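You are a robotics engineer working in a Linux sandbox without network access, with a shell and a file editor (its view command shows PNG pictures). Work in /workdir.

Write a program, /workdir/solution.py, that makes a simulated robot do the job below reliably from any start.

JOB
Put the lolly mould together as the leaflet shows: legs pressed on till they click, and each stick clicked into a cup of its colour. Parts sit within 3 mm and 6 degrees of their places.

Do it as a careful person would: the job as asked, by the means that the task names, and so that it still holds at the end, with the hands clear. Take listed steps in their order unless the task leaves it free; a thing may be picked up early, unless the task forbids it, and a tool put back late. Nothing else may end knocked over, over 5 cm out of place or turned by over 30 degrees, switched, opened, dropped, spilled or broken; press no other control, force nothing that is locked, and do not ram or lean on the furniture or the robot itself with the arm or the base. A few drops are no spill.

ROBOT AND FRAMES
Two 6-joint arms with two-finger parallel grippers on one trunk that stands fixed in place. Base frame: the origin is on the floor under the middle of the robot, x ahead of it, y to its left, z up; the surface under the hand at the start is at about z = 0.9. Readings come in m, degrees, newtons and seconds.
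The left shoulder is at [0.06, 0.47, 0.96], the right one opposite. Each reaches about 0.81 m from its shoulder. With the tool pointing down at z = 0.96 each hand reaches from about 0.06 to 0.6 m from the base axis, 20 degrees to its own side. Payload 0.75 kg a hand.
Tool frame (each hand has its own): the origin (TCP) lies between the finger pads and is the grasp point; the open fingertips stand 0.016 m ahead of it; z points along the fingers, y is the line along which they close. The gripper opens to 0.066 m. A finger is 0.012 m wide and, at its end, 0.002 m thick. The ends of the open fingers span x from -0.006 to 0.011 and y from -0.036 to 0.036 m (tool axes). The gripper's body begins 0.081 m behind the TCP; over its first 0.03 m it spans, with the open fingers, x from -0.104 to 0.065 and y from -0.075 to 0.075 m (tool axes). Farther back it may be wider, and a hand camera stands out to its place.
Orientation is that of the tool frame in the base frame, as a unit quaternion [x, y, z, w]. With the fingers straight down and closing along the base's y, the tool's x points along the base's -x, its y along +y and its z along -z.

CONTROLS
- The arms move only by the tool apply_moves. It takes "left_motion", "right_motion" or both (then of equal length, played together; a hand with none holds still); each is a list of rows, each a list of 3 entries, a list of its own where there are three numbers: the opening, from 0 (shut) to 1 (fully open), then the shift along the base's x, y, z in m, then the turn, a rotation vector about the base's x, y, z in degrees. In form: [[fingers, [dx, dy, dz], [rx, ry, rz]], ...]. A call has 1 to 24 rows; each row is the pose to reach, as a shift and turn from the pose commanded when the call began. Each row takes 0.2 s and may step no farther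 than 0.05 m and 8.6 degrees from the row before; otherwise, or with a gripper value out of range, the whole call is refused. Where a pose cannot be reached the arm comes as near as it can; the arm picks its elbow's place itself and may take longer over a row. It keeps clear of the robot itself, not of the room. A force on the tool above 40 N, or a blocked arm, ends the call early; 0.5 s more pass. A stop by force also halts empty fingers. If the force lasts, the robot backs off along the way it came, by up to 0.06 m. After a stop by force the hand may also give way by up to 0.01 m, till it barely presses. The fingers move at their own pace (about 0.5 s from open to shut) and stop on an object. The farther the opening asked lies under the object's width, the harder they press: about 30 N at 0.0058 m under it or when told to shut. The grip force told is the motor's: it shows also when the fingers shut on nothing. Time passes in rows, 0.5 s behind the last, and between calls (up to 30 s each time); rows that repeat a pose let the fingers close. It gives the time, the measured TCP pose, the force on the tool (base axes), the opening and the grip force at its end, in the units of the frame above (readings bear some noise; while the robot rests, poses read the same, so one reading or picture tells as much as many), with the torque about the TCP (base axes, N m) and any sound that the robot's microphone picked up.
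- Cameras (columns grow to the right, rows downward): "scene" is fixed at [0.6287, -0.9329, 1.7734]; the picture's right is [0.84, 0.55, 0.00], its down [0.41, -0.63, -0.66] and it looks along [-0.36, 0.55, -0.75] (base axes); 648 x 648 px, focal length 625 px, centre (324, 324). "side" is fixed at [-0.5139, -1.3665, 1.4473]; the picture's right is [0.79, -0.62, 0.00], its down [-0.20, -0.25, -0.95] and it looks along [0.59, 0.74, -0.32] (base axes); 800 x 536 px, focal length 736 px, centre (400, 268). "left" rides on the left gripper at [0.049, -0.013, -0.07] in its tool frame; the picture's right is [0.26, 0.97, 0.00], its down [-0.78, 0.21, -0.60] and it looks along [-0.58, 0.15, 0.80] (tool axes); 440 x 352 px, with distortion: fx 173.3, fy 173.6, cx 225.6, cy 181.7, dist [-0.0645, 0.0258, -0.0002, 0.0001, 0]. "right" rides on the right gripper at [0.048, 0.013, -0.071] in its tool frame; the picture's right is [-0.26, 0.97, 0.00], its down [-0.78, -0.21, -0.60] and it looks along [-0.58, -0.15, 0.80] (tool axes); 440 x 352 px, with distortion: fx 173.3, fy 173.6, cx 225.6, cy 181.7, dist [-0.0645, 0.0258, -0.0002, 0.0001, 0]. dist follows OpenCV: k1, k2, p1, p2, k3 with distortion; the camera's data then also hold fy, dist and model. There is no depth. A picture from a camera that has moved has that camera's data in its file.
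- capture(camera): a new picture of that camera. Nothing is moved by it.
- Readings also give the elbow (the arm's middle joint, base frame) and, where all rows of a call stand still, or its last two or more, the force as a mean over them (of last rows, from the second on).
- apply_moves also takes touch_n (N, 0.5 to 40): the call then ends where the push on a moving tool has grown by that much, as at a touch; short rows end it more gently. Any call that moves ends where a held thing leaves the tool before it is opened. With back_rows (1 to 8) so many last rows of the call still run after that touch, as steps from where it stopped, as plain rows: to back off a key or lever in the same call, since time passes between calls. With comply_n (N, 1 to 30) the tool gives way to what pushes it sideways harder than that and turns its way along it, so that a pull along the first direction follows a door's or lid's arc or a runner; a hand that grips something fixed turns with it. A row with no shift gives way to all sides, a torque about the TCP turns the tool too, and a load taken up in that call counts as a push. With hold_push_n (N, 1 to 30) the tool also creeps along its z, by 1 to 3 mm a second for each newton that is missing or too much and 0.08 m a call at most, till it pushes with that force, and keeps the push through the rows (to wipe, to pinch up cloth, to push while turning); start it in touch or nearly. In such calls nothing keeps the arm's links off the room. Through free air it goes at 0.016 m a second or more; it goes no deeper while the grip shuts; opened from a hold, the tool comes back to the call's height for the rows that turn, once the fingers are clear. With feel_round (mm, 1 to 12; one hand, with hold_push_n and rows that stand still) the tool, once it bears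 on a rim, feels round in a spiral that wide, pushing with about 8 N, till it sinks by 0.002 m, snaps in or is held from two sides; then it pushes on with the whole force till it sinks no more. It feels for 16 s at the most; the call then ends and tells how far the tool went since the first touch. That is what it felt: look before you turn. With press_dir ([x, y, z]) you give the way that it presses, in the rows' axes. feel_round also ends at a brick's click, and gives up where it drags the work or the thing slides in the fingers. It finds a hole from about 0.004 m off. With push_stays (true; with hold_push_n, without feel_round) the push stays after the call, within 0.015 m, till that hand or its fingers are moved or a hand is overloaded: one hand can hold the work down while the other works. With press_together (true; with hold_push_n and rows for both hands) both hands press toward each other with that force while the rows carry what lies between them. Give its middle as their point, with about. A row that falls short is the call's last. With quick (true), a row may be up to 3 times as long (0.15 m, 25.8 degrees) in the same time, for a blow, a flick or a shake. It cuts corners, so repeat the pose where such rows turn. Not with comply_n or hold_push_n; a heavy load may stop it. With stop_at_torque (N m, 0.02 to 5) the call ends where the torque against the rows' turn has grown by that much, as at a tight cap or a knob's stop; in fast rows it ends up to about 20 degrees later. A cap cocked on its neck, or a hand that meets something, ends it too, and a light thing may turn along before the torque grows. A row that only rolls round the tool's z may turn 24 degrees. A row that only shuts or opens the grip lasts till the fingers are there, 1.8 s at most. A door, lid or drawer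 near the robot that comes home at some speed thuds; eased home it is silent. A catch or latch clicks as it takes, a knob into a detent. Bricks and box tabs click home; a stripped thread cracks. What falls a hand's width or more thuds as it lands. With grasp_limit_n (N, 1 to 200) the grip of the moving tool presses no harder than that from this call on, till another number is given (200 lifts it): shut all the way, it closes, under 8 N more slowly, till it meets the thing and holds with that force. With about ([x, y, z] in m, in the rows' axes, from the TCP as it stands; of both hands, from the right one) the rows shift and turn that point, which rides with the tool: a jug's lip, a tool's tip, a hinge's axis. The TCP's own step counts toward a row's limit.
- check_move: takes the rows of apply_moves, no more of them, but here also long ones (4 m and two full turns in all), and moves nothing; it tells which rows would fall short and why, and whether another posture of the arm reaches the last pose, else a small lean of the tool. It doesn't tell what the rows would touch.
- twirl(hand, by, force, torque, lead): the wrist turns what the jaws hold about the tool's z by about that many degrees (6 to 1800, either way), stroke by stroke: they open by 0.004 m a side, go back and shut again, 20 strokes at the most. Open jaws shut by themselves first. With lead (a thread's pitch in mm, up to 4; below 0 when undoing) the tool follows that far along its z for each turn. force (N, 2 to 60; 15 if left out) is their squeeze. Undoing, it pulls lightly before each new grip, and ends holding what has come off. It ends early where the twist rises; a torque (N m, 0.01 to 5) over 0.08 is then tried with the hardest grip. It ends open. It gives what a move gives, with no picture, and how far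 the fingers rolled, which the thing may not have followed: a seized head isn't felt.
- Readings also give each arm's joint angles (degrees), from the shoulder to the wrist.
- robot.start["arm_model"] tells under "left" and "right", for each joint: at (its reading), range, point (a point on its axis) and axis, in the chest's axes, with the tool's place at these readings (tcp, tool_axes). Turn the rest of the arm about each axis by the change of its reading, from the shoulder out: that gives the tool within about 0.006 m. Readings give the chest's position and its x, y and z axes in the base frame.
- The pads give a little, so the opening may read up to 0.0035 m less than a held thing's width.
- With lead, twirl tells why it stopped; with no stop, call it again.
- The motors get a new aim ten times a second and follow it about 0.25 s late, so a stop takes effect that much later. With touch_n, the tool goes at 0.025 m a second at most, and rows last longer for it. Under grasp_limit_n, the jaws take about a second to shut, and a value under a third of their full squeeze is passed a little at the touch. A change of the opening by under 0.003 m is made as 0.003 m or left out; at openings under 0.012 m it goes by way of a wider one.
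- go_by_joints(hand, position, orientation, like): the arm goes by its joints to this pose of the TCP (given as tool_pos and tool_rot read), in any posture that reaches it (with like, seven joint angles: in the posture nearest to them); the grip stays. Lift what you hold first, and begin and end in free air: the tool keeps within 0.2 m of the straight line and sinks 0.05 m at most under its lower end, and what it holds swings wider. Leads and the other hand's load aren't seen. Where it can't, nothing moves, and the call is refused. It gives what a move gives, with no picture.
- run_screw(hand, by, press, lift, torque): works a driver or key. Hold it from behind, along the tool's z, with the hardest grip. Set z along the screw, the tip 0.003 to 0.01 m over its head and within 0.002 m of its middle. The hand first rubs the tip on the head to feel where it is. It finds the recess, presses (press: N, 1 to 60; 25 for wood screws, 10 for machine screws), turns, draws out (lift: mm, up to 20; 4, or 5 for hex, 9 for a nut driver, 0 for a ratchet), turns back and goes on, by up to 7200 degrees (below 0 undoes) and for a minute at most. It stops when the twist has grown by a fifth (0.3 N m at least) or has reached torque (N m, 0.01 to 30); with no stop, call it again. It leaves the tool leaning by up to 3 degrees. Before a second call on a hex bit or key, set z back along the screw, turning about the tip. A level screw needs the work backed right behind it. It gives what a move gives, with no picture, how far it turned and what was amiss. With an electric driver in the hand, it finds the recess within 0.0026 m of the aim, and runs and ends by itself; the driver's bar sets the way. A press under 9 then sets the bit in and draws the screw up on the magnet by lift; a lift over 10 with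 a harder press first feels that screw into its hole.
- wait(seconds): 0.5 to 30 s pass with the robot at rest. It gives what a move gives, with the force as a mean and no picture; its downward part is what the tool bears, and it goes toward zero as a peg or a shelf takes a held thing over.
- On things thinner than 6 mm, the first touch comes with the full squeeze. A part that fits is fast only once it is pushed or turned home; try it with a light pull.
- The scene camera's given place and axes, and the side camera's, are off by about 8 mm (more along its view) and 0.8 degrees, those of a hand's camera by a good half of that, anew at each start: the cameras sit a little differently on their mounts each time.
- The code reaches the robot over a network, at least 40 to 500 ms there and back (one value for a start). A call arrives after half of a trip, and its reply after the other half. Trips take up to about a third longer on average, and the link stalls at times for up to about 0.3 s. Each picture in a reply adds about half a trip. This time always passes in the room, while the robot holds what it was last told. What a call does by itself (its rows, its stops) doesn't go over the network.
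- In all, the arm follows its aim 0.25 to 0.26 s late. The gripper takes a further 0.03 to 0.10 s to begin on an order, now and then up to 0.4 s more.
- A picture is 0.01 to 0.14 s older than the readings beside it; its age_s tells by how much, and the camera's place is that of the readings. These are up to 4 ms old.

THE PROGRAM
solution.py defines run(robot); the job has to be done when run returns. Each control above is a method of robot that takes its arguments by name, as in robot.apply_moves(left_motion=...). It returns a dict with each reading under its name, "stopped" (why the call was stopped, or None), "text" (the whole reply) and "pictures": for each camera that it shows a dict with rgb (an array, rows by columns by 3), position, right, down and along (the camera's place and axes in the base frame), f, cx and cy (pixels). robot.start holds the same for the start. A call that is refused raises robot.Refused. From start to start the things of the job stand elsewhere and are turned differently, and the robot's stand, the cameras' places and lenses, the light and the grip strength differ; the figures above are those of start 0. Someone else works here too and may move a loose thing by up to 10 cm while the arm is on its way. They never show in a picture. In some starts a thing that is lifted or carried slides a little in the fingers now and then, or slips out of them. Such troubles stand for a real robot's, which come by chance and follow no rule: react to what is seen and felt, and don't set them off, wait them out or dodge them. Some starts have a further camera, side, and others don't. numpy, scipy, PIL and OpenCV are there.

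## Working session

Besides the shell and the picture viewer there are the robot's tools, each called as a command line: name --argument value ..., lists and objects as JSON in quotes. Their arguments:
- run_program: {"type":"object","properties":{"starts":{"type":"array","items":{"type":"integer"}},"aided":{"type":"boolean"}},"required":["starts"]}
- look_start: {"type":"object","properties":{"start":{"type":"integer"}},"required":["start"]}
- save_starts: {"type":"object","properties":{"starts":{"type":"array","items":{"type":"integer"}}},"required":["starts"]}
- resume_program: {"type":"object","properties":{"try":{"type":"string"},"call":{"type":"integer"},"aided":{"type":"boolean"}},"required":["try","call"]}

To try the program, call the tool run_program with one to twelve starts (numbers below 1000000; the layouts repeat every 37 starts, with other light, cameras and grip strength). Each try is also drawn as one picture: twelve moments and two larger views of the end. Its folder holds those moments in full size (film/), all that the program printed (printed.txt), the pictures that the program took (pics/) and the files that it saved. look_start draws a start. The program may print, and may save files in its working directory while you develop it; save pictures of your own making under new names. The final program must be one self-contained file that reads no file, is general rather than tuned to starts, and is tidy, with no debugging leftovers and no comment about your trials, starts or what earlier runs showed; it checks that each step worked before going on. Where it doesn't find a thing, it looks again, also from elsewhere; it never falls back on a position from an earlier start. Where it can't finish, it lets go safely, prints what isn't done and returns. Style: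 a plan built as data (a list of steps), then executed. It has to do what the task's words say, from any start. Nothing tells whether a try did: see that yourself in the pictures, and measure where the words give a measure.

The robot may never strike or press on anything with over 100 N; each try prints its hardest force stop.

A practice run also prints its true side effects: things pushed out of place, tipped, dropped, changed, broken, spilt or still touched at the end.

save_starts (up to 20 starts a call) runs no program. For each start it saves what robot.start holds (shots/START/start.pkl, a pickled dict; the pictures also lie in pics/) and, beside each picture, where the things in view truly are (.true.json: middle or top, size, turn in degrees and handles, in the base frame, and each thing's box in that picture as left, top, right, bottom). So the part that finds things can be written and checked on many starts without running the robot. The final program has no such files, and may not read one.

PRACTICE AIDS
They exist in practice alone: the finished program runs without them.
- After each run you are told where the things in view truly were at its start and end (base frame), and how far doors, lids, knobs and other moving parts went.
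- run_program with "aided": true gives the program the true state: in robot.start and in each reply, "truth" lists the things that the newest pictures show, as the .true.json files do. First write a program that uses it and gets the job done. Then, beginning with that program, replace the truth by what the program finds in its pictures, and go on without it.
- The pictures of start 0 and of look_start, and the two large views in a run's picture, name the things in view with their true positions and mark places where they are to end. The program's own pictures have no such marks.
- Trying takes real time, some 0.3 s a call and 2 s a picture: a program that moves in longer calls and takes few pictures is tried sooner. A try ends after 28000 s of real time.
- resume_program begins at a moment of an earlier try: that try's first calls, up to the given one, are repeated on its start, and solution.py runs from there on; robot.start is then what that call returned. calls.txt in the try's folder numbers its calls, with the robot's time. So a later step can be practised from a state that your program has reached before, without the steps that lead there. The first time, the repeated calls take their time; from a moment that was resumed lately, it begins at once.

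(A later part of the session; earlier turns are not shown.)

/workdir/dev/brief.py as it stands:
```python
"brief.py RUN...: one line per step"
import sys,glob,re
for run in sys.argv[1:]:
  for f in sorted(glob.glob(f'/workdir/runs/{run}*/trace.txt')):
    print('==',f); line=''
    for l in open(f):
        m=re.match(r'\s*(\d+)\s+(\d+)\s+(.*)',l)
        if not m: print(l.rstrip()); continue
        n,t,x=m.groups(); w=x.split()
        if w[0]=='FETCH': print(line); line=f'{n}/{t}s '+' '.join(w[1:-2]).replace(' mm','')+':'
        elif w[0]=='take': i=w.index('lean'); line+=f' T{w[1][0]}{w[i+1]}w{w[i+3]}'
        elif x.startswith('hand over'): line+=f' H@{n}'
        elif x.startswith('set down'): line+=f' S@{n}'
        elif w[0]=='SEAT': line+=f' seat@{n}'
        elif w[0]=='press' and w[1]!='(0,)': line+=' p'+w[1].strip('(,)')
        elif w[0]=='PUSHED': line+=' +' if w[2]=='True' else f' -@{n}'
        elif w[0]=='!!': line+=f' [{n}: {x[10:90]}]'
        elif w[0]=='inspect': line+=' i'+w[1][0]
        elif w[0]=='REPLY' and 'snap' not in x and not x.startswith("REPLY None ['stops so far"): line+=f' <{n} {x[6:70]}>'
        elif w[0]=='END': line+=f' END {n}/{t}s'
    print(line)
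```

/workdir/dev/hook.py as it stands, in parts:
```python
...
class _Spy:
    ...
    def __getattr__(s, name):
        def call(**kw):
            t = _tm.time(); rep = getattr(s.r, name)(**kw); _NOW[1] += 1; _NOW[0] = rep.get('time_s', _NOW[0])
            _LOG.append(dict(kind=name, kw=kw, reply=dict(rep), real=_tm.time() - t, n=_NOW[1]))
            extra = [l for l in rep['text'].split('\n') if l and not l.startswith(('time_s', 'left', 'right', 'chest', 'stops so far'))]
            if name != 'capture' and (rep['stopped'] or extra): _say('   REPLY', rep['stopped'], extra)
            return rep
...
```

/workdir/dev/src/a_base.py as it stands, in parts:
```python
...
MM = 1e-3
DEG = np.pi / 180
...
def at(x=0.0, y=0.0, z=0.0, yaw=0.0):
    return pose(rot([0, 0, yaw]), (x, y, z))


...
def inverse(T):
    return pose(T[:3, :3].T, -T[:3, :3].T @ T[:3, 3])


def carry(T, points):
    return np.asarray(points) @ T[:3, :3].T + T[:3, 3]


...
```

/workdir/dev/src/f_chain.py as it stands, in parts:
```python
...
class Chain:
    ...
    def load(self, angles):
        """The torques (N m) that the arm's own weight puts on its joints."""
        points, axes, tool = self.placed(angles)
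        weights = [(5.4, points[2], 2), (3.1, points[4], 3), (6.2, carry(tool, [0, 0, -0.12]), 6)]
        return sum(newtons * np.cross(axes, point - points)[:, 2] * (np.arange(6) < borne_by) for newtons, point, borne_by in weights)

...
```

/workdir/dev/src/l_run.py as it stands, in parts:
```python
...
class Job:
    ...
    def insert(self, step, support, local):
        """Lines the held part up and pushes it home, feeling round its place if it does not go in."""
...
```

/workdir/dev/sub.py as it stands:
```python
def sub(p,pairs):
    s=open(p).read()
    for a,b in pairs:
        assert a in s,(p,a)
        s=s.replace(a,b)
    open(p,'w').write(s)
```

```bash
cd /workdir/dev; python3 brief.py 009 | cut -c1-260
```

```text
== /workdir/runs/009_start51/trace.txt
 il <1 None ['head pan, tilt: [5.3, 36.9]']> <2 None ['head pan, tilt: [5.3, 36.9]']> ir <4 None ['head pan, tilt: [5.3, 36.9]']> il <6 None ['head pan, tilt: [5.3, 36.9]']>
7/34s leg at 146: Tr32w18 <8 None ['head pan, tilt: [5.3, 36.9]']> <9 None ['head pan, tilt: [5.3, 36.9]']> <11 None ['head pan, tilt: [5.3, 36.9]']> <12 None ['head pan, tilt: [5.3, 36.9]']> <13 None ['head pan, tilt: [5.3, 36.9]']> seat@13 <14 None ['head pa
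24/71s leg at -146: Tl32w18 <25 None ['head pan, tilt: [5.3, 36.9]']> <27 None ['head pan, tilt: [5.3, 36.9]']> <28 None ['head pan, tilt: [5.3, 36.9]']> <29 None ['head pan, tilt: [5.3, 36.9]']> S@29 <30 None ['head pan, tilt: [5.3, 36.9]']> <31 None ['head p
59/132s bar at 0: Tl12w14 <60 None ['head pan, tilt: [5.3, 36.9]']> <62 None ['head pan, tilt: [5.3, 36.9]']> <63 None ['head pan, tilt: [5.3, 36.9]']> <64 None ['head pan, tilt: [5.3, 36.9]']> H@64 <65 None ['head pan, tilt: [5.3, 36.9]']> <66 None ['head pan
91/188s pink cup at -110: Tl32w36 <92 None ['head pan, tilt: [5.3, 36.9]']> <94 None ['head pan, tilt: [5.3, 36.9]']> <95 None ['head pan, tilt: [5.3, 36.9]']> <96 None ['head pan, tilt: [5.3, 36.9]']> S@96 <97 None ['head pan, tilt: [5.3, 36.9]']> <99 None ['
118/248s yellow cup at -66: Tl32w36 <119 None ['head pan, tilt: [5.3, 36.9]']> [120: the yellow cup is not where it was] il <121 None ['head pan, tilt: [5.3, 36.9]']>
122/258s yellow cup at -66: Tl32w36 <123 None ['head pan, tilt: [5.3, 36.9]']> <125 None ['head pan, tilt: [5.3, 36.9]']> <127 None ['head pan, tilt: [5.3, 36.9]']> <128 None ['head pan, tilt: [5.3, 36.9]']> <129 None ['head pan, tilt: [5.3, 36.9]']> <130 None
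150/319s teal cup at -22: Tl32w36 <151 None ['head pan, tilt: [5.3, 36.9]']> <153 None ['head pan, tilt: [5.3, 36.9]']> <154 None ['head pan, tilt: [5.3, 36.9]']> <155 None ['head pan, tilt: [5.3, 36.9]']> <156 None ['head pan, tilt: [5.3, 36.9]']> S@156 <157 
177/374s pink cup at 22: Tl32w36 <178 None ['head pan, tilt: [5.3, 36.9]']> <180 None ['head pan, tilt: [5.3, 36.9]']> <181 None ['head pan, tilt: [5.3, 36.9]']> <182 None ['head pan, tilt: [5.3, 36.9]']> S@182 <183 None ['head pan, tilt: [5.3, 36.9]']> <185 N
203/427s yellow cup at 66: Tl32w36 <204 None ['head pan, tilt: [5.3, 36.9]']> <206 None ['head pan, tilt: [5.3, 36.9]']> <207 None ['head pan, tilt: [5.3, 36.9]']> <208 None ['head pan, tilt: [5.3, 36.9]']> <209 None ['head pan, tilt: [5.3, 36.9]']> <210 None 
231/481s teal cup at 110: Tl32w36 <232 None ['head pan, tilt: [5.3, 36.9]']> <234 None ['head pan, tilt: [5.3, 36.9]']> <236 None ['head pan, tilt: [5.3, 36.9]']> <237 None ['head pan, tilt: [5.3, 36.9]']> <238 None ['head pan, tilt: [5.3, 36.9]']> <239 None [
263/536s pink stick at -110: Tl60w39 <264 None ['head pan, tilt: [5.3, 36.9]']> <265 None ['head pan, tilt: [5.3, 36.9]']> <267 None ['head pan, tilt: [5.3, 36.9]']> <268 None ['head pan, tilt: [5.3, 36.9]']> <269 None ['head pan, tilt: [5.3, 36.9]']> H@269 <2
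288/589s yellow stick at -66: Tr50w15 <289 None ['head pan, tilt: [5.3, 36.9]']> <290 None ['head pan, tilt: [5.3, 36.9]']> [291: the yellow stick is not where it was] ir <292 None ['head pan, tilt: [5.3, 36.9]']> <293 None ['head pan, tilt: [5.3, 36.9]']> ir 
300/625s yellow stick at -66: Tr50w15 <301 None ['head pan, tilt: [5.3, 36.9]']> <303 None ['head pan, tilt: [5.3, 36.9]']> <304 None ['head pan, tilt: [5.3, 36.9]']> <305 None ['head pan, tilt: [5.3, 36.9]']> seat@305 <306 None ['head pan, tilt: [5.3, 36.9]']
317/665s teal stick at -22: Tl107w6 <318 None ['head pan, tilt: [5.3, 36.9]']> [319: the teal stick is not where it was] il <320 None ['head pan, tilt: [5.3, 36.9]']>
321/679s teal stick at -22: Tl90w6 <322 None ['head pan, tilt: [5.3, 36.9]']> <324 None ['head pan, tilt: [5.3, 36.9]']> <325 None ['head pan, tilt: [5.3, 36.9]']> <326 None ['head pan, tilt: [5.3, 36.9]']> H@326 <327 None ['head pan, tilt: [5.3, 36.9]']> <328
345/737s pink stick at 22: Tl90w6 <346 None ['head pan, tilt: [5.3, 36.9]']> [347: the pink stick is not where it was] il <348 None ['head pan, tilt: [5.3, 36.9]']>
349/752s pink stick at 22: Tl70w39 <350 None ['head pan, tilt: [5.3, 36.9]']> <351 None ['head pan, tilt: [5.3, 36.9]']> <353 None ['head pan, tilt: [5.3, 36.9]']> <354 None ['head pan, tilt: [5.3, 36.9]']> <355 None ['head pan, tilt: [5.3, 36.9]']> H@355 <356
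374/807s yellow stick at 66: [374: no stick could be taken] ir <375 None ['head pan, tilt: [5.3, 36.9]']> ir <377 None ['head pan, tilt: [5.3, 36.9]']> ir <379 None ['head pan, tilt: [5.3, 36.9]']> ir <381 None ['head pan, tilt: [5.3, 36.9]']> ir <383 None ['h
384/830s yellow stick at 66: Tr22w15 <385 None ['head pan, tilt: [5.3, 36.9]']> [386: the yellow stick is not where it was] ir <387 None ['head pan, tilt: [5.3, 36.9]']> ir <389 None ['head pan, tilt: [5.3, 36.9]']> ir <391 None ['head pan, tilt: [5.3, 36.9]']
396/864s yellow stick at 66: Tr32w15 <397 None ['head pan, tilt: [5.3, 36.9]']> <399 None ['head pan, tilt: [5.3, 36.9]']> <400 None ['head pan, tilt: [5.3, 36.9]']> <401 None ['head pan, tilt: [5.3, 36.9]']> <402 None ['head pan, tilt: [5.3, 36.9]']> [402: th
402/880s yellow stick at 66: Tr32w15 <403 None ['head pan, tilt: [5.3, 36.9]']> [404: the yellow stick is not where it was] ir <405 None ['head pan, tilt: [5.3, 36.9]']> <406 None ['head pan, tilt: [5.3, 36.9]']> ir <408 None ['head pan, tilt: [5.3, 36.9]']> i
427/941s yellow stick at 66: Tr125w6 <428 None ['head pan, tilt: [5.3, 36.9]']> <430 None ['head pan, tilt: [5.3, 36.9]']> <431 stopped in row 1 (right hand): the force on the tool passed its > [431: the right arm stopped: stopped in row 1 (right hand): the fo
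433/966s yellow stick at 66: Tr125w6 <434 None ['head pan, tilt: [5.3, 36.9]']> [435: the yellow stick is not where it was] ir <436 None ['head pan, tilt: [5.3, 36.9]']> ir <438 None ['head pan, tilt: [5.3, 36.9]']> ir ir <440 None ['head pan, tilt: [5.3, 36.9
460/1019s yellow stick at 66: Tl60w39 <461 None ['head pan, tilt: [5.3, 36.9]']> <462 None ['head pan, tilt: [5.3, 36.9]']> <464 None ['head pan, tilt: [5.3, 36.9]']> <465 None ['head pan, tilt: [5.3, 36.9]']> <466 None ['head pan, tilt: [5.3, 36.9]']> H@466 <
490/1077s teal stick at 110: Tl60w39 <491 None ['head pan, tilt: [5.3, 36.9]']> <492 None ['head pan, tilt: [5.3, 36.9]']> <494 None ['head pan, tilt: [5.3, 36.9]']> <495 None ['head pan, tilt: [5.3, 36.9]']> <496 None ['head pan, tilt: [5.3, 36.9]']> <497 Non
== /workdir/runs/009_start60/trace.txt
 il ir il
6/34s leg at 146: Tr32w18 seat@12 p23 p27 +
24/73s leg at -146: Tl42w18 S@29 Tr32w18 seat@41 p23 +
53/139s bar at 0: Tl12w14 H@58 seat@68 -@79 -@86 -@93 -@101 -@108 +
120/255s pink cup at -110: Tl22w36 S@127 Tr32w36 seat@139 +
148/324s yellow cup at -66: Tr57w36 seat@153 +
162/363s teal cup at -22: Tl32w36 S@167 Tr32w36 seat@181 +
191/429s pink cup at 22: Tl22w36 S@198 Tr32w36 seat@209 +
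218/489s yellow cup at 66: Tl32w36 S@223 Tr32w36 seat@236 +
245/548s teal cup at 110: Tl32w36 S@250 Tr32w36 seat@263 +
271/606s pink stick at -110: Tr50w15 seat@276 p23 +
286/638s yellow stick at -66: Tr42w15 seat@292 p23 +
302/670s teal stick at -22: Tr57w15 seat@308 -@316 -@321 -@326 p23 +
334/731s pink stick at 22: Tl90w6 [336: the pink stick is not where it was] il
338/748s pink stick at 22: Tl70w39 H@344 seat@354 p23 +
364/815s yellow stick at 66: Tl60w39 H@370 seat@380 p23 +
390/876s teal stick at 110: Tl70w39 H@395 [397: a move was refused: row 5 steps farther than a row can; nothing moved]
398/903s teal stick at 110: H@398 seat@408 p23 + END 418/945s
== /workdir/runs/009_start66/trace.txt
 il ir il il ir il
12/39s leg at 146: Tr22w18 seat@18 p23 p27 +
28/74s leg at -146: Tl42w18 S@33 Tr32w18 seat@44 p23 p27 +
54/133s bar at 0: Tl-0w14 H@59 seat@68 +
83/190s pink cup at -110: Tl32w36 S@89 Tr32w36 seat@100 +
108/255s yellow cup at -66: Tr22w36 seat@113 +
122/286s teal cup at -22: Tr42w36 seat@127 +
136/318s pink cup at 22: Tl22w36 S@141 Tr22w36 seat@152 +
161/377s yellow cup at 66: Tl22w36 S@168 Tr32w36 seat@181 +
189/438s teal cup at 110: Tl32w36 S@194 Tr42w36 seat@205 +
213/490s pink stick at -110: Tl90w6 H@221 seat@232 p23 +
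242/555s yellow stick at -66: Tr32w15 seat@247 p23 +
257/586s teal stick at -22: Tr50w15 seat@262 p23 +
271/618s pink stick at 22: Tl70w39 H@277 seat@286 p23 +
295/676s yellow stick at 66: Tl60w39 H@301 seat@312 p23 +
323/742s teal stick at 110: Tr57w15 seat@329 p23 + END 341/782s
== /workdir/runs/009_start73/trace.txt
 il ir il il
9/41s leg at 146: Tr22w18 seat@15 -@22 p23 p27 +
32/80s leg at -146: Tl32w18 S@37 Tr32w18 seat@49 p23 p27 +
59/138s bar at 0: Tl-0w14 H@64 seat@75 +
89/196s pink cup at -110: Tl32w36 S@96 Tr32w36 seat@109 +
118/261s yellow cup at -66: Tr42w36 seat@123 +
131/291s teal cup at -22: Tr22w36 seat@139 +
149/323s pink cup at 22: Tl32w36 S@157 Tr42w36 seat@168 +
177/377s yellow cup at 66: Tl32w36 S@184 Tr42w36 seat@196 +
204/432s teal cup at 110: Tl32w36 S@210 Tr42w36 seat@221 +
231/484s pink stick at -110: Tr50w15 seat@236 p23 +
249/516s yellow stick at -66: Tr74w15 seat@254 p23 +
265/552s teal stick at -22: Tr57w15 seat@271 -@279 p23 +
289/600s pink stick at 22: Tl70w39 H@295 seat@305 p23 +
314/659s yellow stick at 66: Tl60w39 H@320 seat@332 p23 +
342/720s teal stick at 110: Tl70w39 H@348 seat@359 p23 + END 371/783s
```

```bash
cd /workdir/dev; python3 - <<'E'
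from sub import sub
sub('hook.py',[("'chest', 'stops so far')","'chest', 'stops so far', 'head pan')")])
E
sed -i "/REPLY None \['head pan, tilt: [^']*'\]$/d" ../runs/009_start51/trace.txt; python3 brief.py 009_start51 | cut -c1-260; awk '$1>=118 && $1<=124 || $1>=288 && $1<=304' ../runs/009_start51/trace.txt | cut -c1-180
```

```text
== /workdir/runs/009_start51/trace.txt
 il ir il
7/34s leg at 146: Tr32w18 seat@13 p23 p27 +
24/71s leg at -146: Tl32w18 S@29 Tr32w18 seat@41 -@50 p23 +
59/132s bar at 0: Tl12w14 H@64 seat@74 +
91/188s pink cup at -110: Tl32w36 S@96 Tr42w36 seat@110 +
118/248s yellow cup at -66: Tl32w36 [120: the yellow cup is not where it was] il
122/258s yellow cup at -66: Tl32w36 S@130 Tr42w36 seat@142 +
150/319s teal cup at -22: Tl32w36 S@156 Tr42w36 seat@169 +
177/374s pink cup at 22: Tl32w36 S@182 Tr42w36 seat@195 +
203/427s yellow cup at 66: Tl32w36 S@210 Tr42w36 seat@223 +
231/481s teal cup at 110: Tl32w36 S@239 Tr32w36 seat@253 +
263/536s pink stick at -110: Tl60w39 H@269 seat@278 p23 +
288/589s yellow stick at -66: Tr50w15 [291: the yellow stick is not where it was] ir ir ir ir
300/625s yellow stick at -66: Tr50w15 seat@305 p23 +
317/665s teal stick at -22: Tl107w6 [319: the teal stick is not where it was] il
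321/679s teal stick at -22: Tl90w6 H@326 seat@336 p23 +
345/737s pink stick at 22: Tl90w6 [347: the pink stick is not where it was] il
349/752s pink stick at 22: Tl70w39 H@355 seat@365 p23 +
374/807s yellow stick at 66: [374: no stick could be taken] ir ir ir ir ir
384/830s yellow stick at 66: Tr22w15 [386: the yellow stick is not where it was] ir ir ir ir ir
396/864s yellow stick at 66: Tr32w15 [402: the fingers missed the yellow stick]
402/880s yellow stick at 66: Tr32w15 [404: the yellow stick is not where it was] ir ir ir ir ir ir ir ir ir ir ir
427/941s yellow stick at 66: Tr125w6 <431 stopped in row 1 (right hand): the force on the tool passed its > [431: the right arm stopped: stopped in row 1 (right hand): the force on the tool pass]
433/966s yellow stick at 66: Tr125w6 [435: the yellow stick is not where it was] ir ir ir ir ir ir ir ir ir ir ir il il
460/1019s yellow stick at 66: Tl60w39 H@466 seat@476 -@482 p23 +
490/1077s teal stick at 110: Tl60w39 H@498 seat@509 -@515 p23 + END 526/1149s
 118   248    watch r bar 0.99/338/1.1 stand 0.87/210/1.5 kit 0.00/8/0.0! cup 0.92/60/1.6 err [ 0.2  0.9 -3.4] [6.7 1.5 0.2] 
 118   248    off 1.6 up 1.2 tilt 1.1 [-1.3 -1.   1.2]
 118   248 FETCH yellow cup at -66 mm real 614
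 118   248  take left yellow cup lean 32 w 36 [505.6  88.6 920.9]
 120   255    watch l stand 0.96/97/0.6 kit 0.84/73/0.7 bar 0.00/8/0.0! cup 0.63/78/1.6! err [ 0.3  1.8 -1.2] [ 4.1 -0.8  1. ] 
 120   255 !! FAILED the yellow cup is not where it was
 120   255  inspect left [506.6  88.2 929.6]
 122   258    watch l kit 0.88/177/0.4 bar 1.00/50/0.8 stand 0.67/42/1.7 err [-1.4  1.  -1. ] [3.  3.5 0.9] 
 122   258    missing []
 122   258 FETCH yellow cup at -66 mm real 639
 122   258  take left yellow cup lean 32 w 36 [511.6  85.  903.9]
 124   267    watch l kit 0.89/57/0.7 stand 0.69/26/0.7 cup 0.95/61/2.1 err [ 1.5  1.1 -1. ] [ 2.3 -3.5  1.1] 
 288   589    glide r miss [-1.2  2.3  0.8] [-0.3  0.1  0.3] F [ 1.  -0.6 -3.5]
 288   589 FETCH yellow stick at -66 mm real 1547
 288   589  take right yellow stick lean 50 w 15 [ 723.1 -260.3  902.5]
 291   600    watch r stand 0.97/30/1.2 stick 0.00/99/2.2! err [-0.9 -0.8 -3.6] [-6.3 -0.1 -0.8] 
 291   600 !! FAILED the yellow stick is not where it was
 291   600  inspect right [ 678.1 -263.4  928.6]
 294   608    watch r  err [ 0.5  0.6 -3.3] [ 3.  -1.2 -1.1] 
 294   608    search yellow stick False 
 294   608    missing ['yellow stick']
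 294   608    search yellow stick False 
 294   608    missing ['yellow stick']
 294   608  inspect right [ 675.7 -183.5  928.7]
 296   614    watch r  err [ 0.2  0.9 -3.3] [ 2.9  0.8 -0.9] 
 296   614    search yellow stick False 
 296   614    missing ['yellow stick']
 296   614    search yellow stick False 
 296   614    missing ['yellow stick']
 296   614  inspect right [ 680.6 -343.4  928.5]
 298   621    watch r bar 0.95/19/0.3 err [ 0.8  0.3 -3.5] [ 3.3 -2.8  0.3] 
 298   621    missing ['yellow stick']
 298   621    missing ['yellow stick']
 298   621  inspect right [ 758.1 -260.9  928.5]
 300   625    watch r  err [ 0.6  0.6 -3.4] [ 2.5 -1.2 -1.4] 
 300   625    search yellow stick False 
 300   625    missing ['yellow stick']
 300   625    search yellow stick True [ 610.9 -240.1  961.9]
 300   625    missing []
 300   625 FETCH yellow stick at -66 mm real 1646
 300   625  take right yellow stick lean 50 w 15 [451.9  84.8 903.4]
 302   639    watch r kit 0.95/341/0.7 bar 1.00/31/0.6 stand 0.60/25/1.5! stick 0.97/85/1.1 err [-0.5  1.  -3.3] [2.9 3.1 0. ] 
 303   642    glide r miss [ 0.4  0.  -0.1] [0.  0.2 0.2] F [ -6.3 -10.1  -1.9]
 304   644    grip r gap 13.5 F [ -7.6 -10.9   0. ]
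```

```bash
cd /workdir/dev; awk '$1<=7' ../runs/009_start51/trace.txt | cut -c1-220; awk '$1>=317 && $1<=323 || $1>=345 && $1<=349' ../runs/009_start51/trace.txt | cut -c1-180; python3 show.py 009_start51 3 5 7 300 s=2
```

```text
   0     0  inspect left [370. 170. 900.]
   3     8    watch l  err [0. 0. 0.] [0. 0. 0.] 
   3     8    search bar True [392.3 226.5 914. ]
   3     8    search pink stick True [433.1 350.9 956.6]
   3     8    search yellow cup False 
   3     8    search yellow stick False 
   3     8    search yellow cup False 
   3     8    search yellow stick False 
   3     8    search teal cup False 
   3     8    search teal stick False 
   3     8    missing ['yellow stick', 'yellow stick', 'teal stick', 'yellow cup', 'yellow cup', 'teal cup']
   3     8  inspect right [ 444.6 -182.3  900. ]
   5    22    watch r kit 0.94/31/1.5 bar 1.00/26/1.3 err [ 0.8  0.5 -2.2] [ 6.2 -1.8  2.8] 
   5    22    search stand True [ 456.9 -176.1  900. ]
   5    22    search yellow cup False 
   5    22    search yellow stick False 
   5    22    search yellow cup False 
   5    22    search yellow stick True [ 715.5 -267.7  902.3]
   5    22    missing ['teal stick', 'yellow cup', 'yellow cup', 'teal cup']
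   5    22  inspect left [461.5 172.  930. ]
   7    34    watch l kit 0.76/265/1.6 bar 1.00/168/2.2 stand 0.94/62/2.4 err [-0.3  1.3 -0.1] [3.7 2.1 0.4] 
   7    34    search yellow cup False 
   7    34    search yellow cup True [505.9  87.5 920.9]
   7    34    search teal stick True [568.8 187.1 936.8]
   7    34    missing []
   7    34 FETCH leg at 146 mm real 75
   7    34  take right leg lean 32 w 18 [387.5  41.5 905.9]
 317   665    glide r miss [-2.3  0.7  0. ] [-0.   0.5  0. ] F [4.1 3.3 0.2]
 317   665 FETCH teal stick at -22 mm real 1764
 317   665  take left teal stick lean 107 w 6 [566.7 191.  936.9]
 319   674    watch l kit 1.00/60/1.0 bar 0.00/6/0.0! stick 0.00/107/1.4! err [ 1.5  0.5 -1.3] [ 5.3 -4.6  2.2] 
 319   674 !! FAILED the teal stick is not where it was
 319   674  inspect left [568.  146.4 929.2]
 321   679    watch l kit 1.00/180/1.1 stand 0.89/27/0.6 bar 0.00/10/0.0! err [-0.5  1.9 -1.2] [3.7 3.8 1.8] 
 321   679    search teal stick True [618.7 227.7 934.2]
 321   679    missing []
 321   679 FETCH teal stick at -22 mm real 1800
 321   679  take left teal stick lean 90 w 6 [618.7 227.7 934.2]
 323   693    watch l stand 0.93/41/0.4 kit 1.00/34/1.3 stick 0.95/90/0.9 err [ 1.6  0.3 -1.4] [ 3.5 -6.7  0.6] 
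 345   737    glide r miss [-0.2 -1.2 -1.4] [-0.   0.1  0.1] F [ 1.3  0.1 -2.5]
 345   737 FETCH pink stick at 22 mm real 1962
 345   737  take left pink stick lean 90 w 6 [425.8 356.4 956.7]
 347   748    watch l kit 0.84/106/0.6 stick 0.10/92/1.0! err [-1.4  0.7 -1.1] [ 0.5  4.4 -0.6] 
 347   748 !! FAILED the pink stick is not where it was
 347   748  inspect left [448.2 395.5 929.6]
 349   752    watch l kit 0.94/229/0.5 err [-0.2  1.5 -1.2] [ 4.4  1.9 -0.3] 
 349   752    missing []
 349   752 FETCH pink stick at 22 mm real 1999
 349   752  take left pink stick lean 70 w 39 [443.4 383.4 903.7]
```

View /workdir/v/a.png

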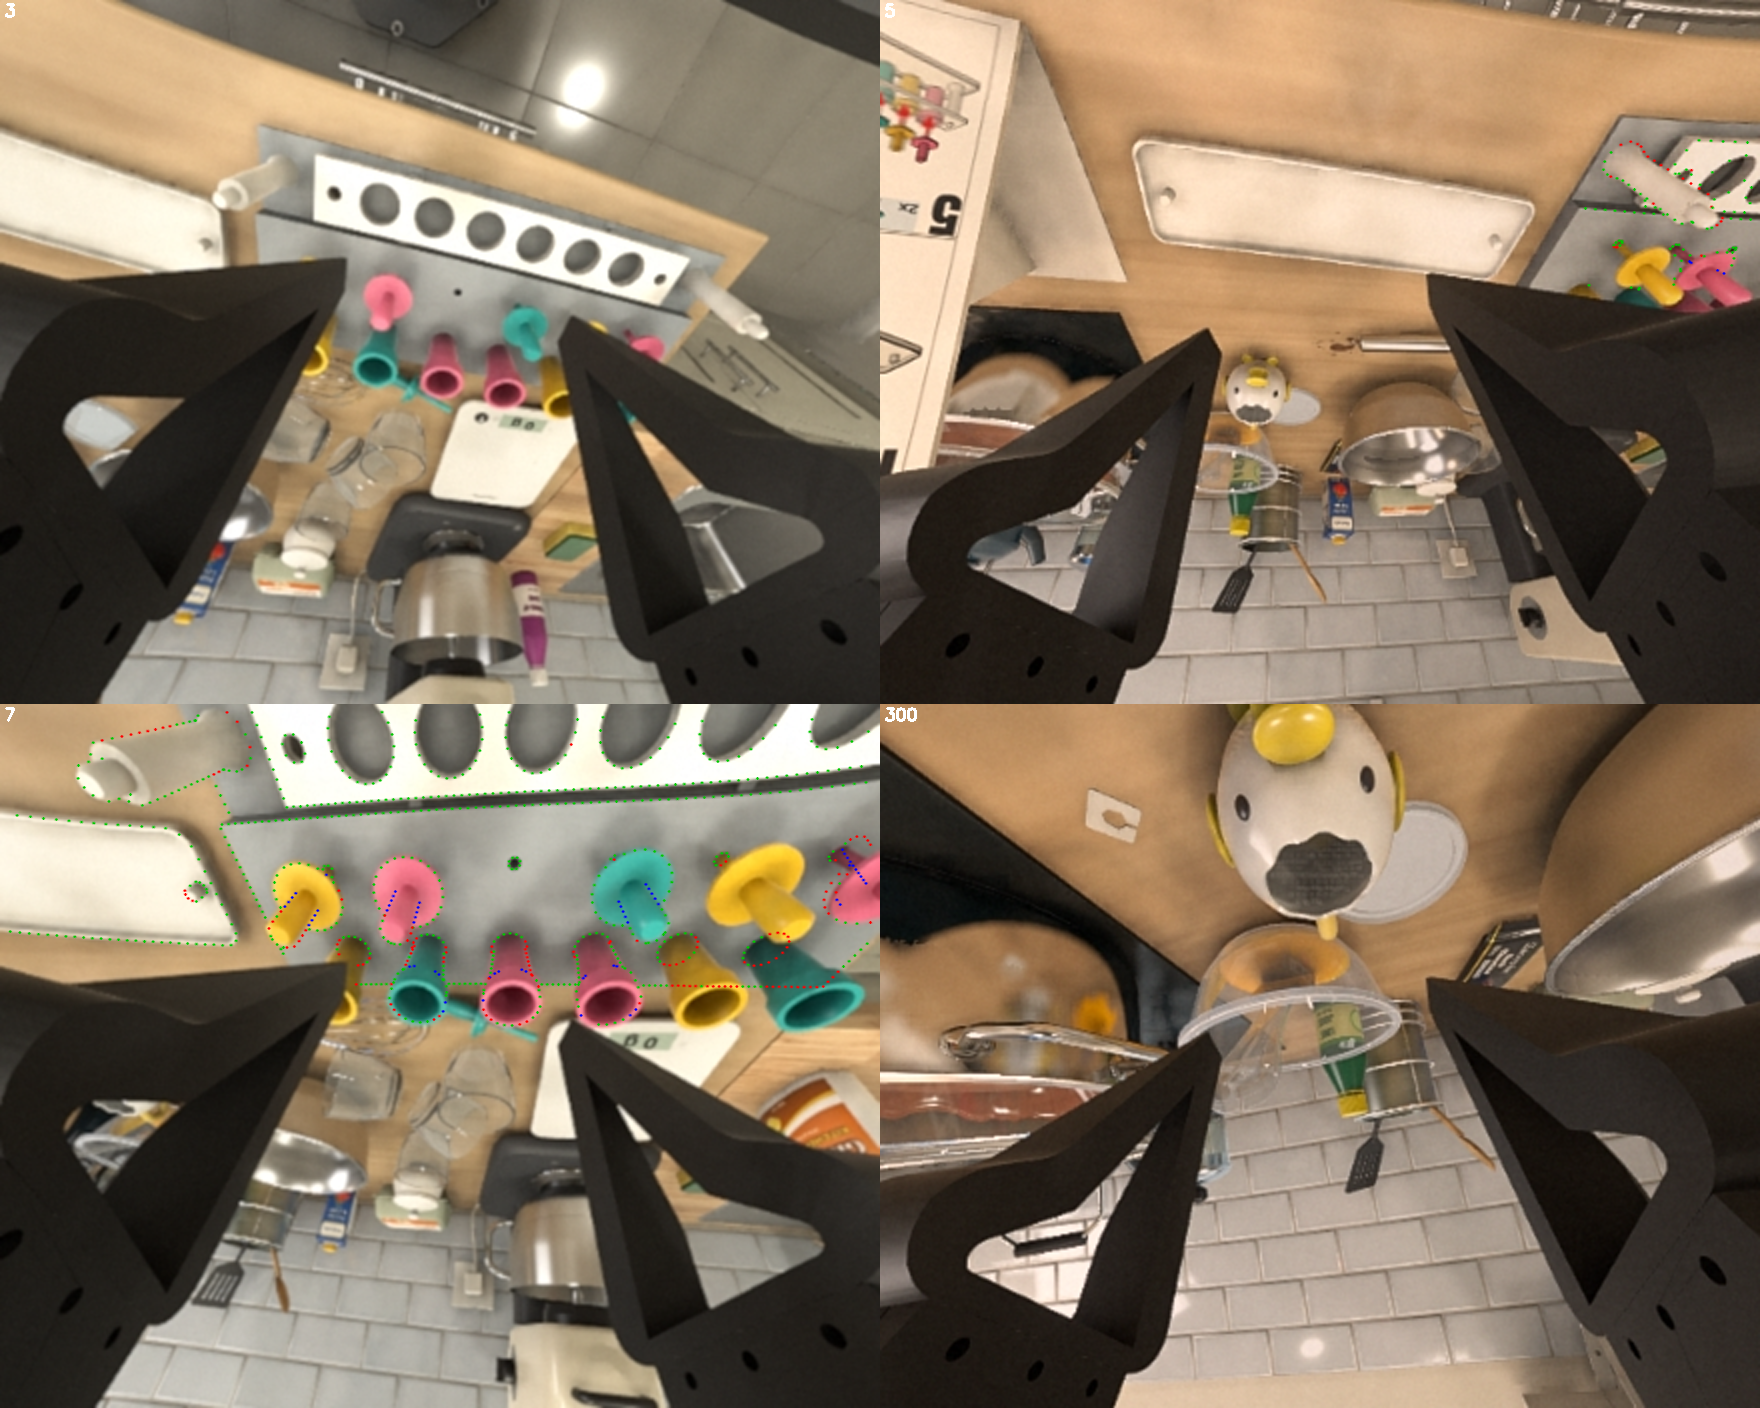

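```bash
cd /workdir/dev; cat t_plan.py | head -40; cat > /tmp/l1.py <<'E'
import sys; sys.path.insert(0,'/workdir/dev')
from lib import *
np.set_printoptions(precision=0,suppress=True)
names={}
for s in range(37):
    T={}
    for f in glob.glob(f'/workdir/shots/{s}/pics/*.true.json'):
        d=json.load(open(f)); d=d if isinstance(d,list) else d.get('things',d)
        for t in d: T[t['name'],tuple(t.get('centre',t.get('top')))]=t
    bar=[t for t in T.values() if t['name']=='holder bar'][0]; yaw=((bar['yaw']+180)%180-180)*DEG
    K=inverse(at(*bar['centre'][:2],.9,yaw)); out=[]
    for (n,c),t in T.items():
        p=carry(K,c)/MM; names.setdefault(n,[]).append(p)
        if n=='lolly cup' and abs(p[2]-43)>1.5 or n=='lolly stick' and abs(p[2]-51.5)>2 or n=='stand leg' and abs(p[2]-55)>1: out.append(f'{n[-3:]}{p}')
    print(s,'stand',[(carry(K,t['centre'])/MM)[:2] for t in T.values() if t['name']=='mould stand'][0],*out)
for n,p in names.items(): p=np.array(p); print(n,len(p),p.min(0),p.max(0))
E
python3 /tmp/l1.py
```

```text
from lib import *
from t_world import CUPC,STC
import sys
class Fake:
    class Refused(Exception): pass
    def __init__(s,d): s.start=d
def things(s):
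    th={}
    for f in glob.glob(f'/workdir/shots/{s}/pics/*.true.json'):
        j=json.load(open(f))
        for t in (j if isinstance(j,list) else j['things']): th[(t['name'],tuple(t['centre']))]=t
    return list(th.values())
def lying_pose(t):
    # truth yaw of a lying stick: heading of its own x axis; both senses are tried by the caller
    T=at(yaw=(t['yaw']+LY)*DEG)@lying('stick')[0]; c=carry(T,[0,0,.0475]); return shifted(T,np.r_[np.array(t['centre'][:2])-c[:2],TABLE])
LY=0
def true_world(s):
    d=pickle.load(open(f'/workdir/shots/{s}/start.pkl','rb')); W=World(Fake(d)); th=things(s); z=spread(0,0)
    bar=[truth_pose(t)[1] for t in th if t['name']=='holder bar'][0]; K=at(*bar[:2,3],TABLE,yaw_of(bar))
    W.kit.put(None,K,z); W.leaflet.put(W.kit,np.eye(4),z); W.bar.put(W.kit,at(z=.014),z)
    loose=[]
    def new(k,c): return next(p for p in W.parts if not p.known and p.kind==k and (c=='?' or p.colour==c))
    for t in th:
        k,T=truth_pose(t)
        if k=='stand': W.stand.put(None,at(*T[:2,3],TABLE,(yaw_of(T)%np.pi)-np.pi),z)
        elif k=='leg': new(k,None).put(None,T,z)
        elif k in('cup','stick'):
            if T is None: loose.append((k,lying_pose(t))); continue
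            x,y,_=(inverse(K)@T)[:3,3]/MM; sl=min(KIT_SLOTS,key=lambda v:abs(v-x))
            if abs(sl-x)<4 and abs(y-KIT_ROWS[k])<4: new(k,(CUPC if k=='cup' else STC)[sl]).put(None,T,z)
            else: loose.append((k,T))
    for k,T in loose: new(k,'?').put(None,T,z)
    return W
def seats():
    b=STAND_FLOOR+SHOULDER; c=b+BAR_TOP-COLLAR; order=list(zip(CUP_HOLES,COLOURS*2))
    return ([('leg',None,at(x*MM,0,STAND_FLOOR*MM),.022) for x in PEGS[::-1]]+[('bar',None,at(z=b*MM),.025)]
      +[('cup',col,at(x*MM,0,c*MM+.003),.073) for x,col in order]+[('stick',col,at(x*MM,0,(c+CUP_TOP-DISC)*MM),.064) for x,col in order])
def lean_of(T): return np.degrees(np.arctan2(T[2,0],-T[2,2]))
if __name__=='__main__':
  for s in map(int,sys.argv[1:]):
0 stand [425.  68.] cup[274. -23.  39.] ick[389. -42.  20.]
1 stand [420.  62.] ick[288. -45.  20.]
2 stand [395.  77.] ick[283. -31.  20.]
3 stand [442.  73.] cup[ 43. 192.  39.] cup[307. -32.  39.]
4 stand [400.  68.] cup[252. -18.  39.]
5 stand [438.  60.] cup[186. -57.  39.] ick[344. -35.  20.]
6 stand [399.  64.] cup[257. -39.  39.] ick[322. -42.  20.]
7 stand [431.  83.]
8 stand [429.  79.] cup[ 25. 192.  39.] ick[319. -38.  20.]
9 stand [401.  79.] cup[ 23. 193.  39.] cup[254. -23.  39.] cup[374. -27.  39.]
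10 stand [421.  71.] cup[ 36. 195.  39.] ick[405. -44.  21.] ick[287. -32.  21.]
11 stand [407.  70.] cup[415. -28.  39.] ick[274. -47.  21.]
12 stand [445.  36.]
13 stand [410.  64.] cup[331. -38.  39.] ick[  1. 186.  20.]
14 stand [408.  60.] ick[ 47. 191.  21.]
15 stand [400.  67.] cup[  8. 181.  39.] ick[204. -70.  20.] ick[272. -32.  20.]
16 stand [410.  64.] ick[398. -49.  20.]
17 stand [407.  98.] cup[ 13. 193.  39.]
18 stand [446. 105.] cup[ 34. 168.  39.] ick[408.   5.  20.]
19 stand [436.  43.] cup[356. -36.  39.]
20 stand [417.  84.] cup[362. -29.  39.] ick[293. -33.  21.]
21 stand [409.  98.] cup[259. -11.  39.] cup[ 39. 200.  39.] ick[353. -25.  20.]
22 stand [399.  42.] cup[265. -57.  39.] cup[ 26. 183.  39.]
23 stand [477.  38.] cup[-59. -57.  39.]
24 stand [410.  64.] ick[249. -36.  20.]
25 stand [416.  72.] cup[ 35. 199.  39.] cup[508. 150.  39.] ick[308. -18.  21.]
26 stand [392.  59.] cup[398. -34.  39.] ick[460. 173.  20.]
27 stand [427.  75.] cup[ 34. 176.  39.] ick[408. -46.  20.]
28 stand [424.  70.] cup[ 25. 191.  39.] ick[278. -35.  21.]
29 stand [452.  38.] cup[232.  82.  39.] ick[  3. 177.  21.]
30 stand [398.   0.] cup[296. 100.  39.] ick[ 22. 181.  21.]
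31 stand [470.  98.] cup[ 29. 194.  39.] cup[256.  -3.  39.]
32 stand [415.  80.] ick[301. -34.  20.]
33 stand [414. 100.] cup[ 12. 196.  39.] cup[274.   4.  39.] ick[470. -13.  20.]
34 stand [411.  63.] cup[354. -46.  39.] cup[ 30. 172.  39.]
35 stand [406.  60.] cup[ 24. 178.  39.]
36 stand [453. -22.] cup[ 37. 187.  39.] cup[256.  99.  39.] ick[457. 127.  20.]
mould stand 37 [392. -22.   8.] [477. 105.   8.]
holder bar 37 [-0. -0. 19.] [ 0.  0. 19.]
lolly cup 222 [-151.  -57.   39.] [508. 200.  43.]
stand leg 74 [-191.   -5.   55.] [191.  -1.  55.]
lolly stick 222 [-151.  -70.   20.] [470. 191.  52.]
```

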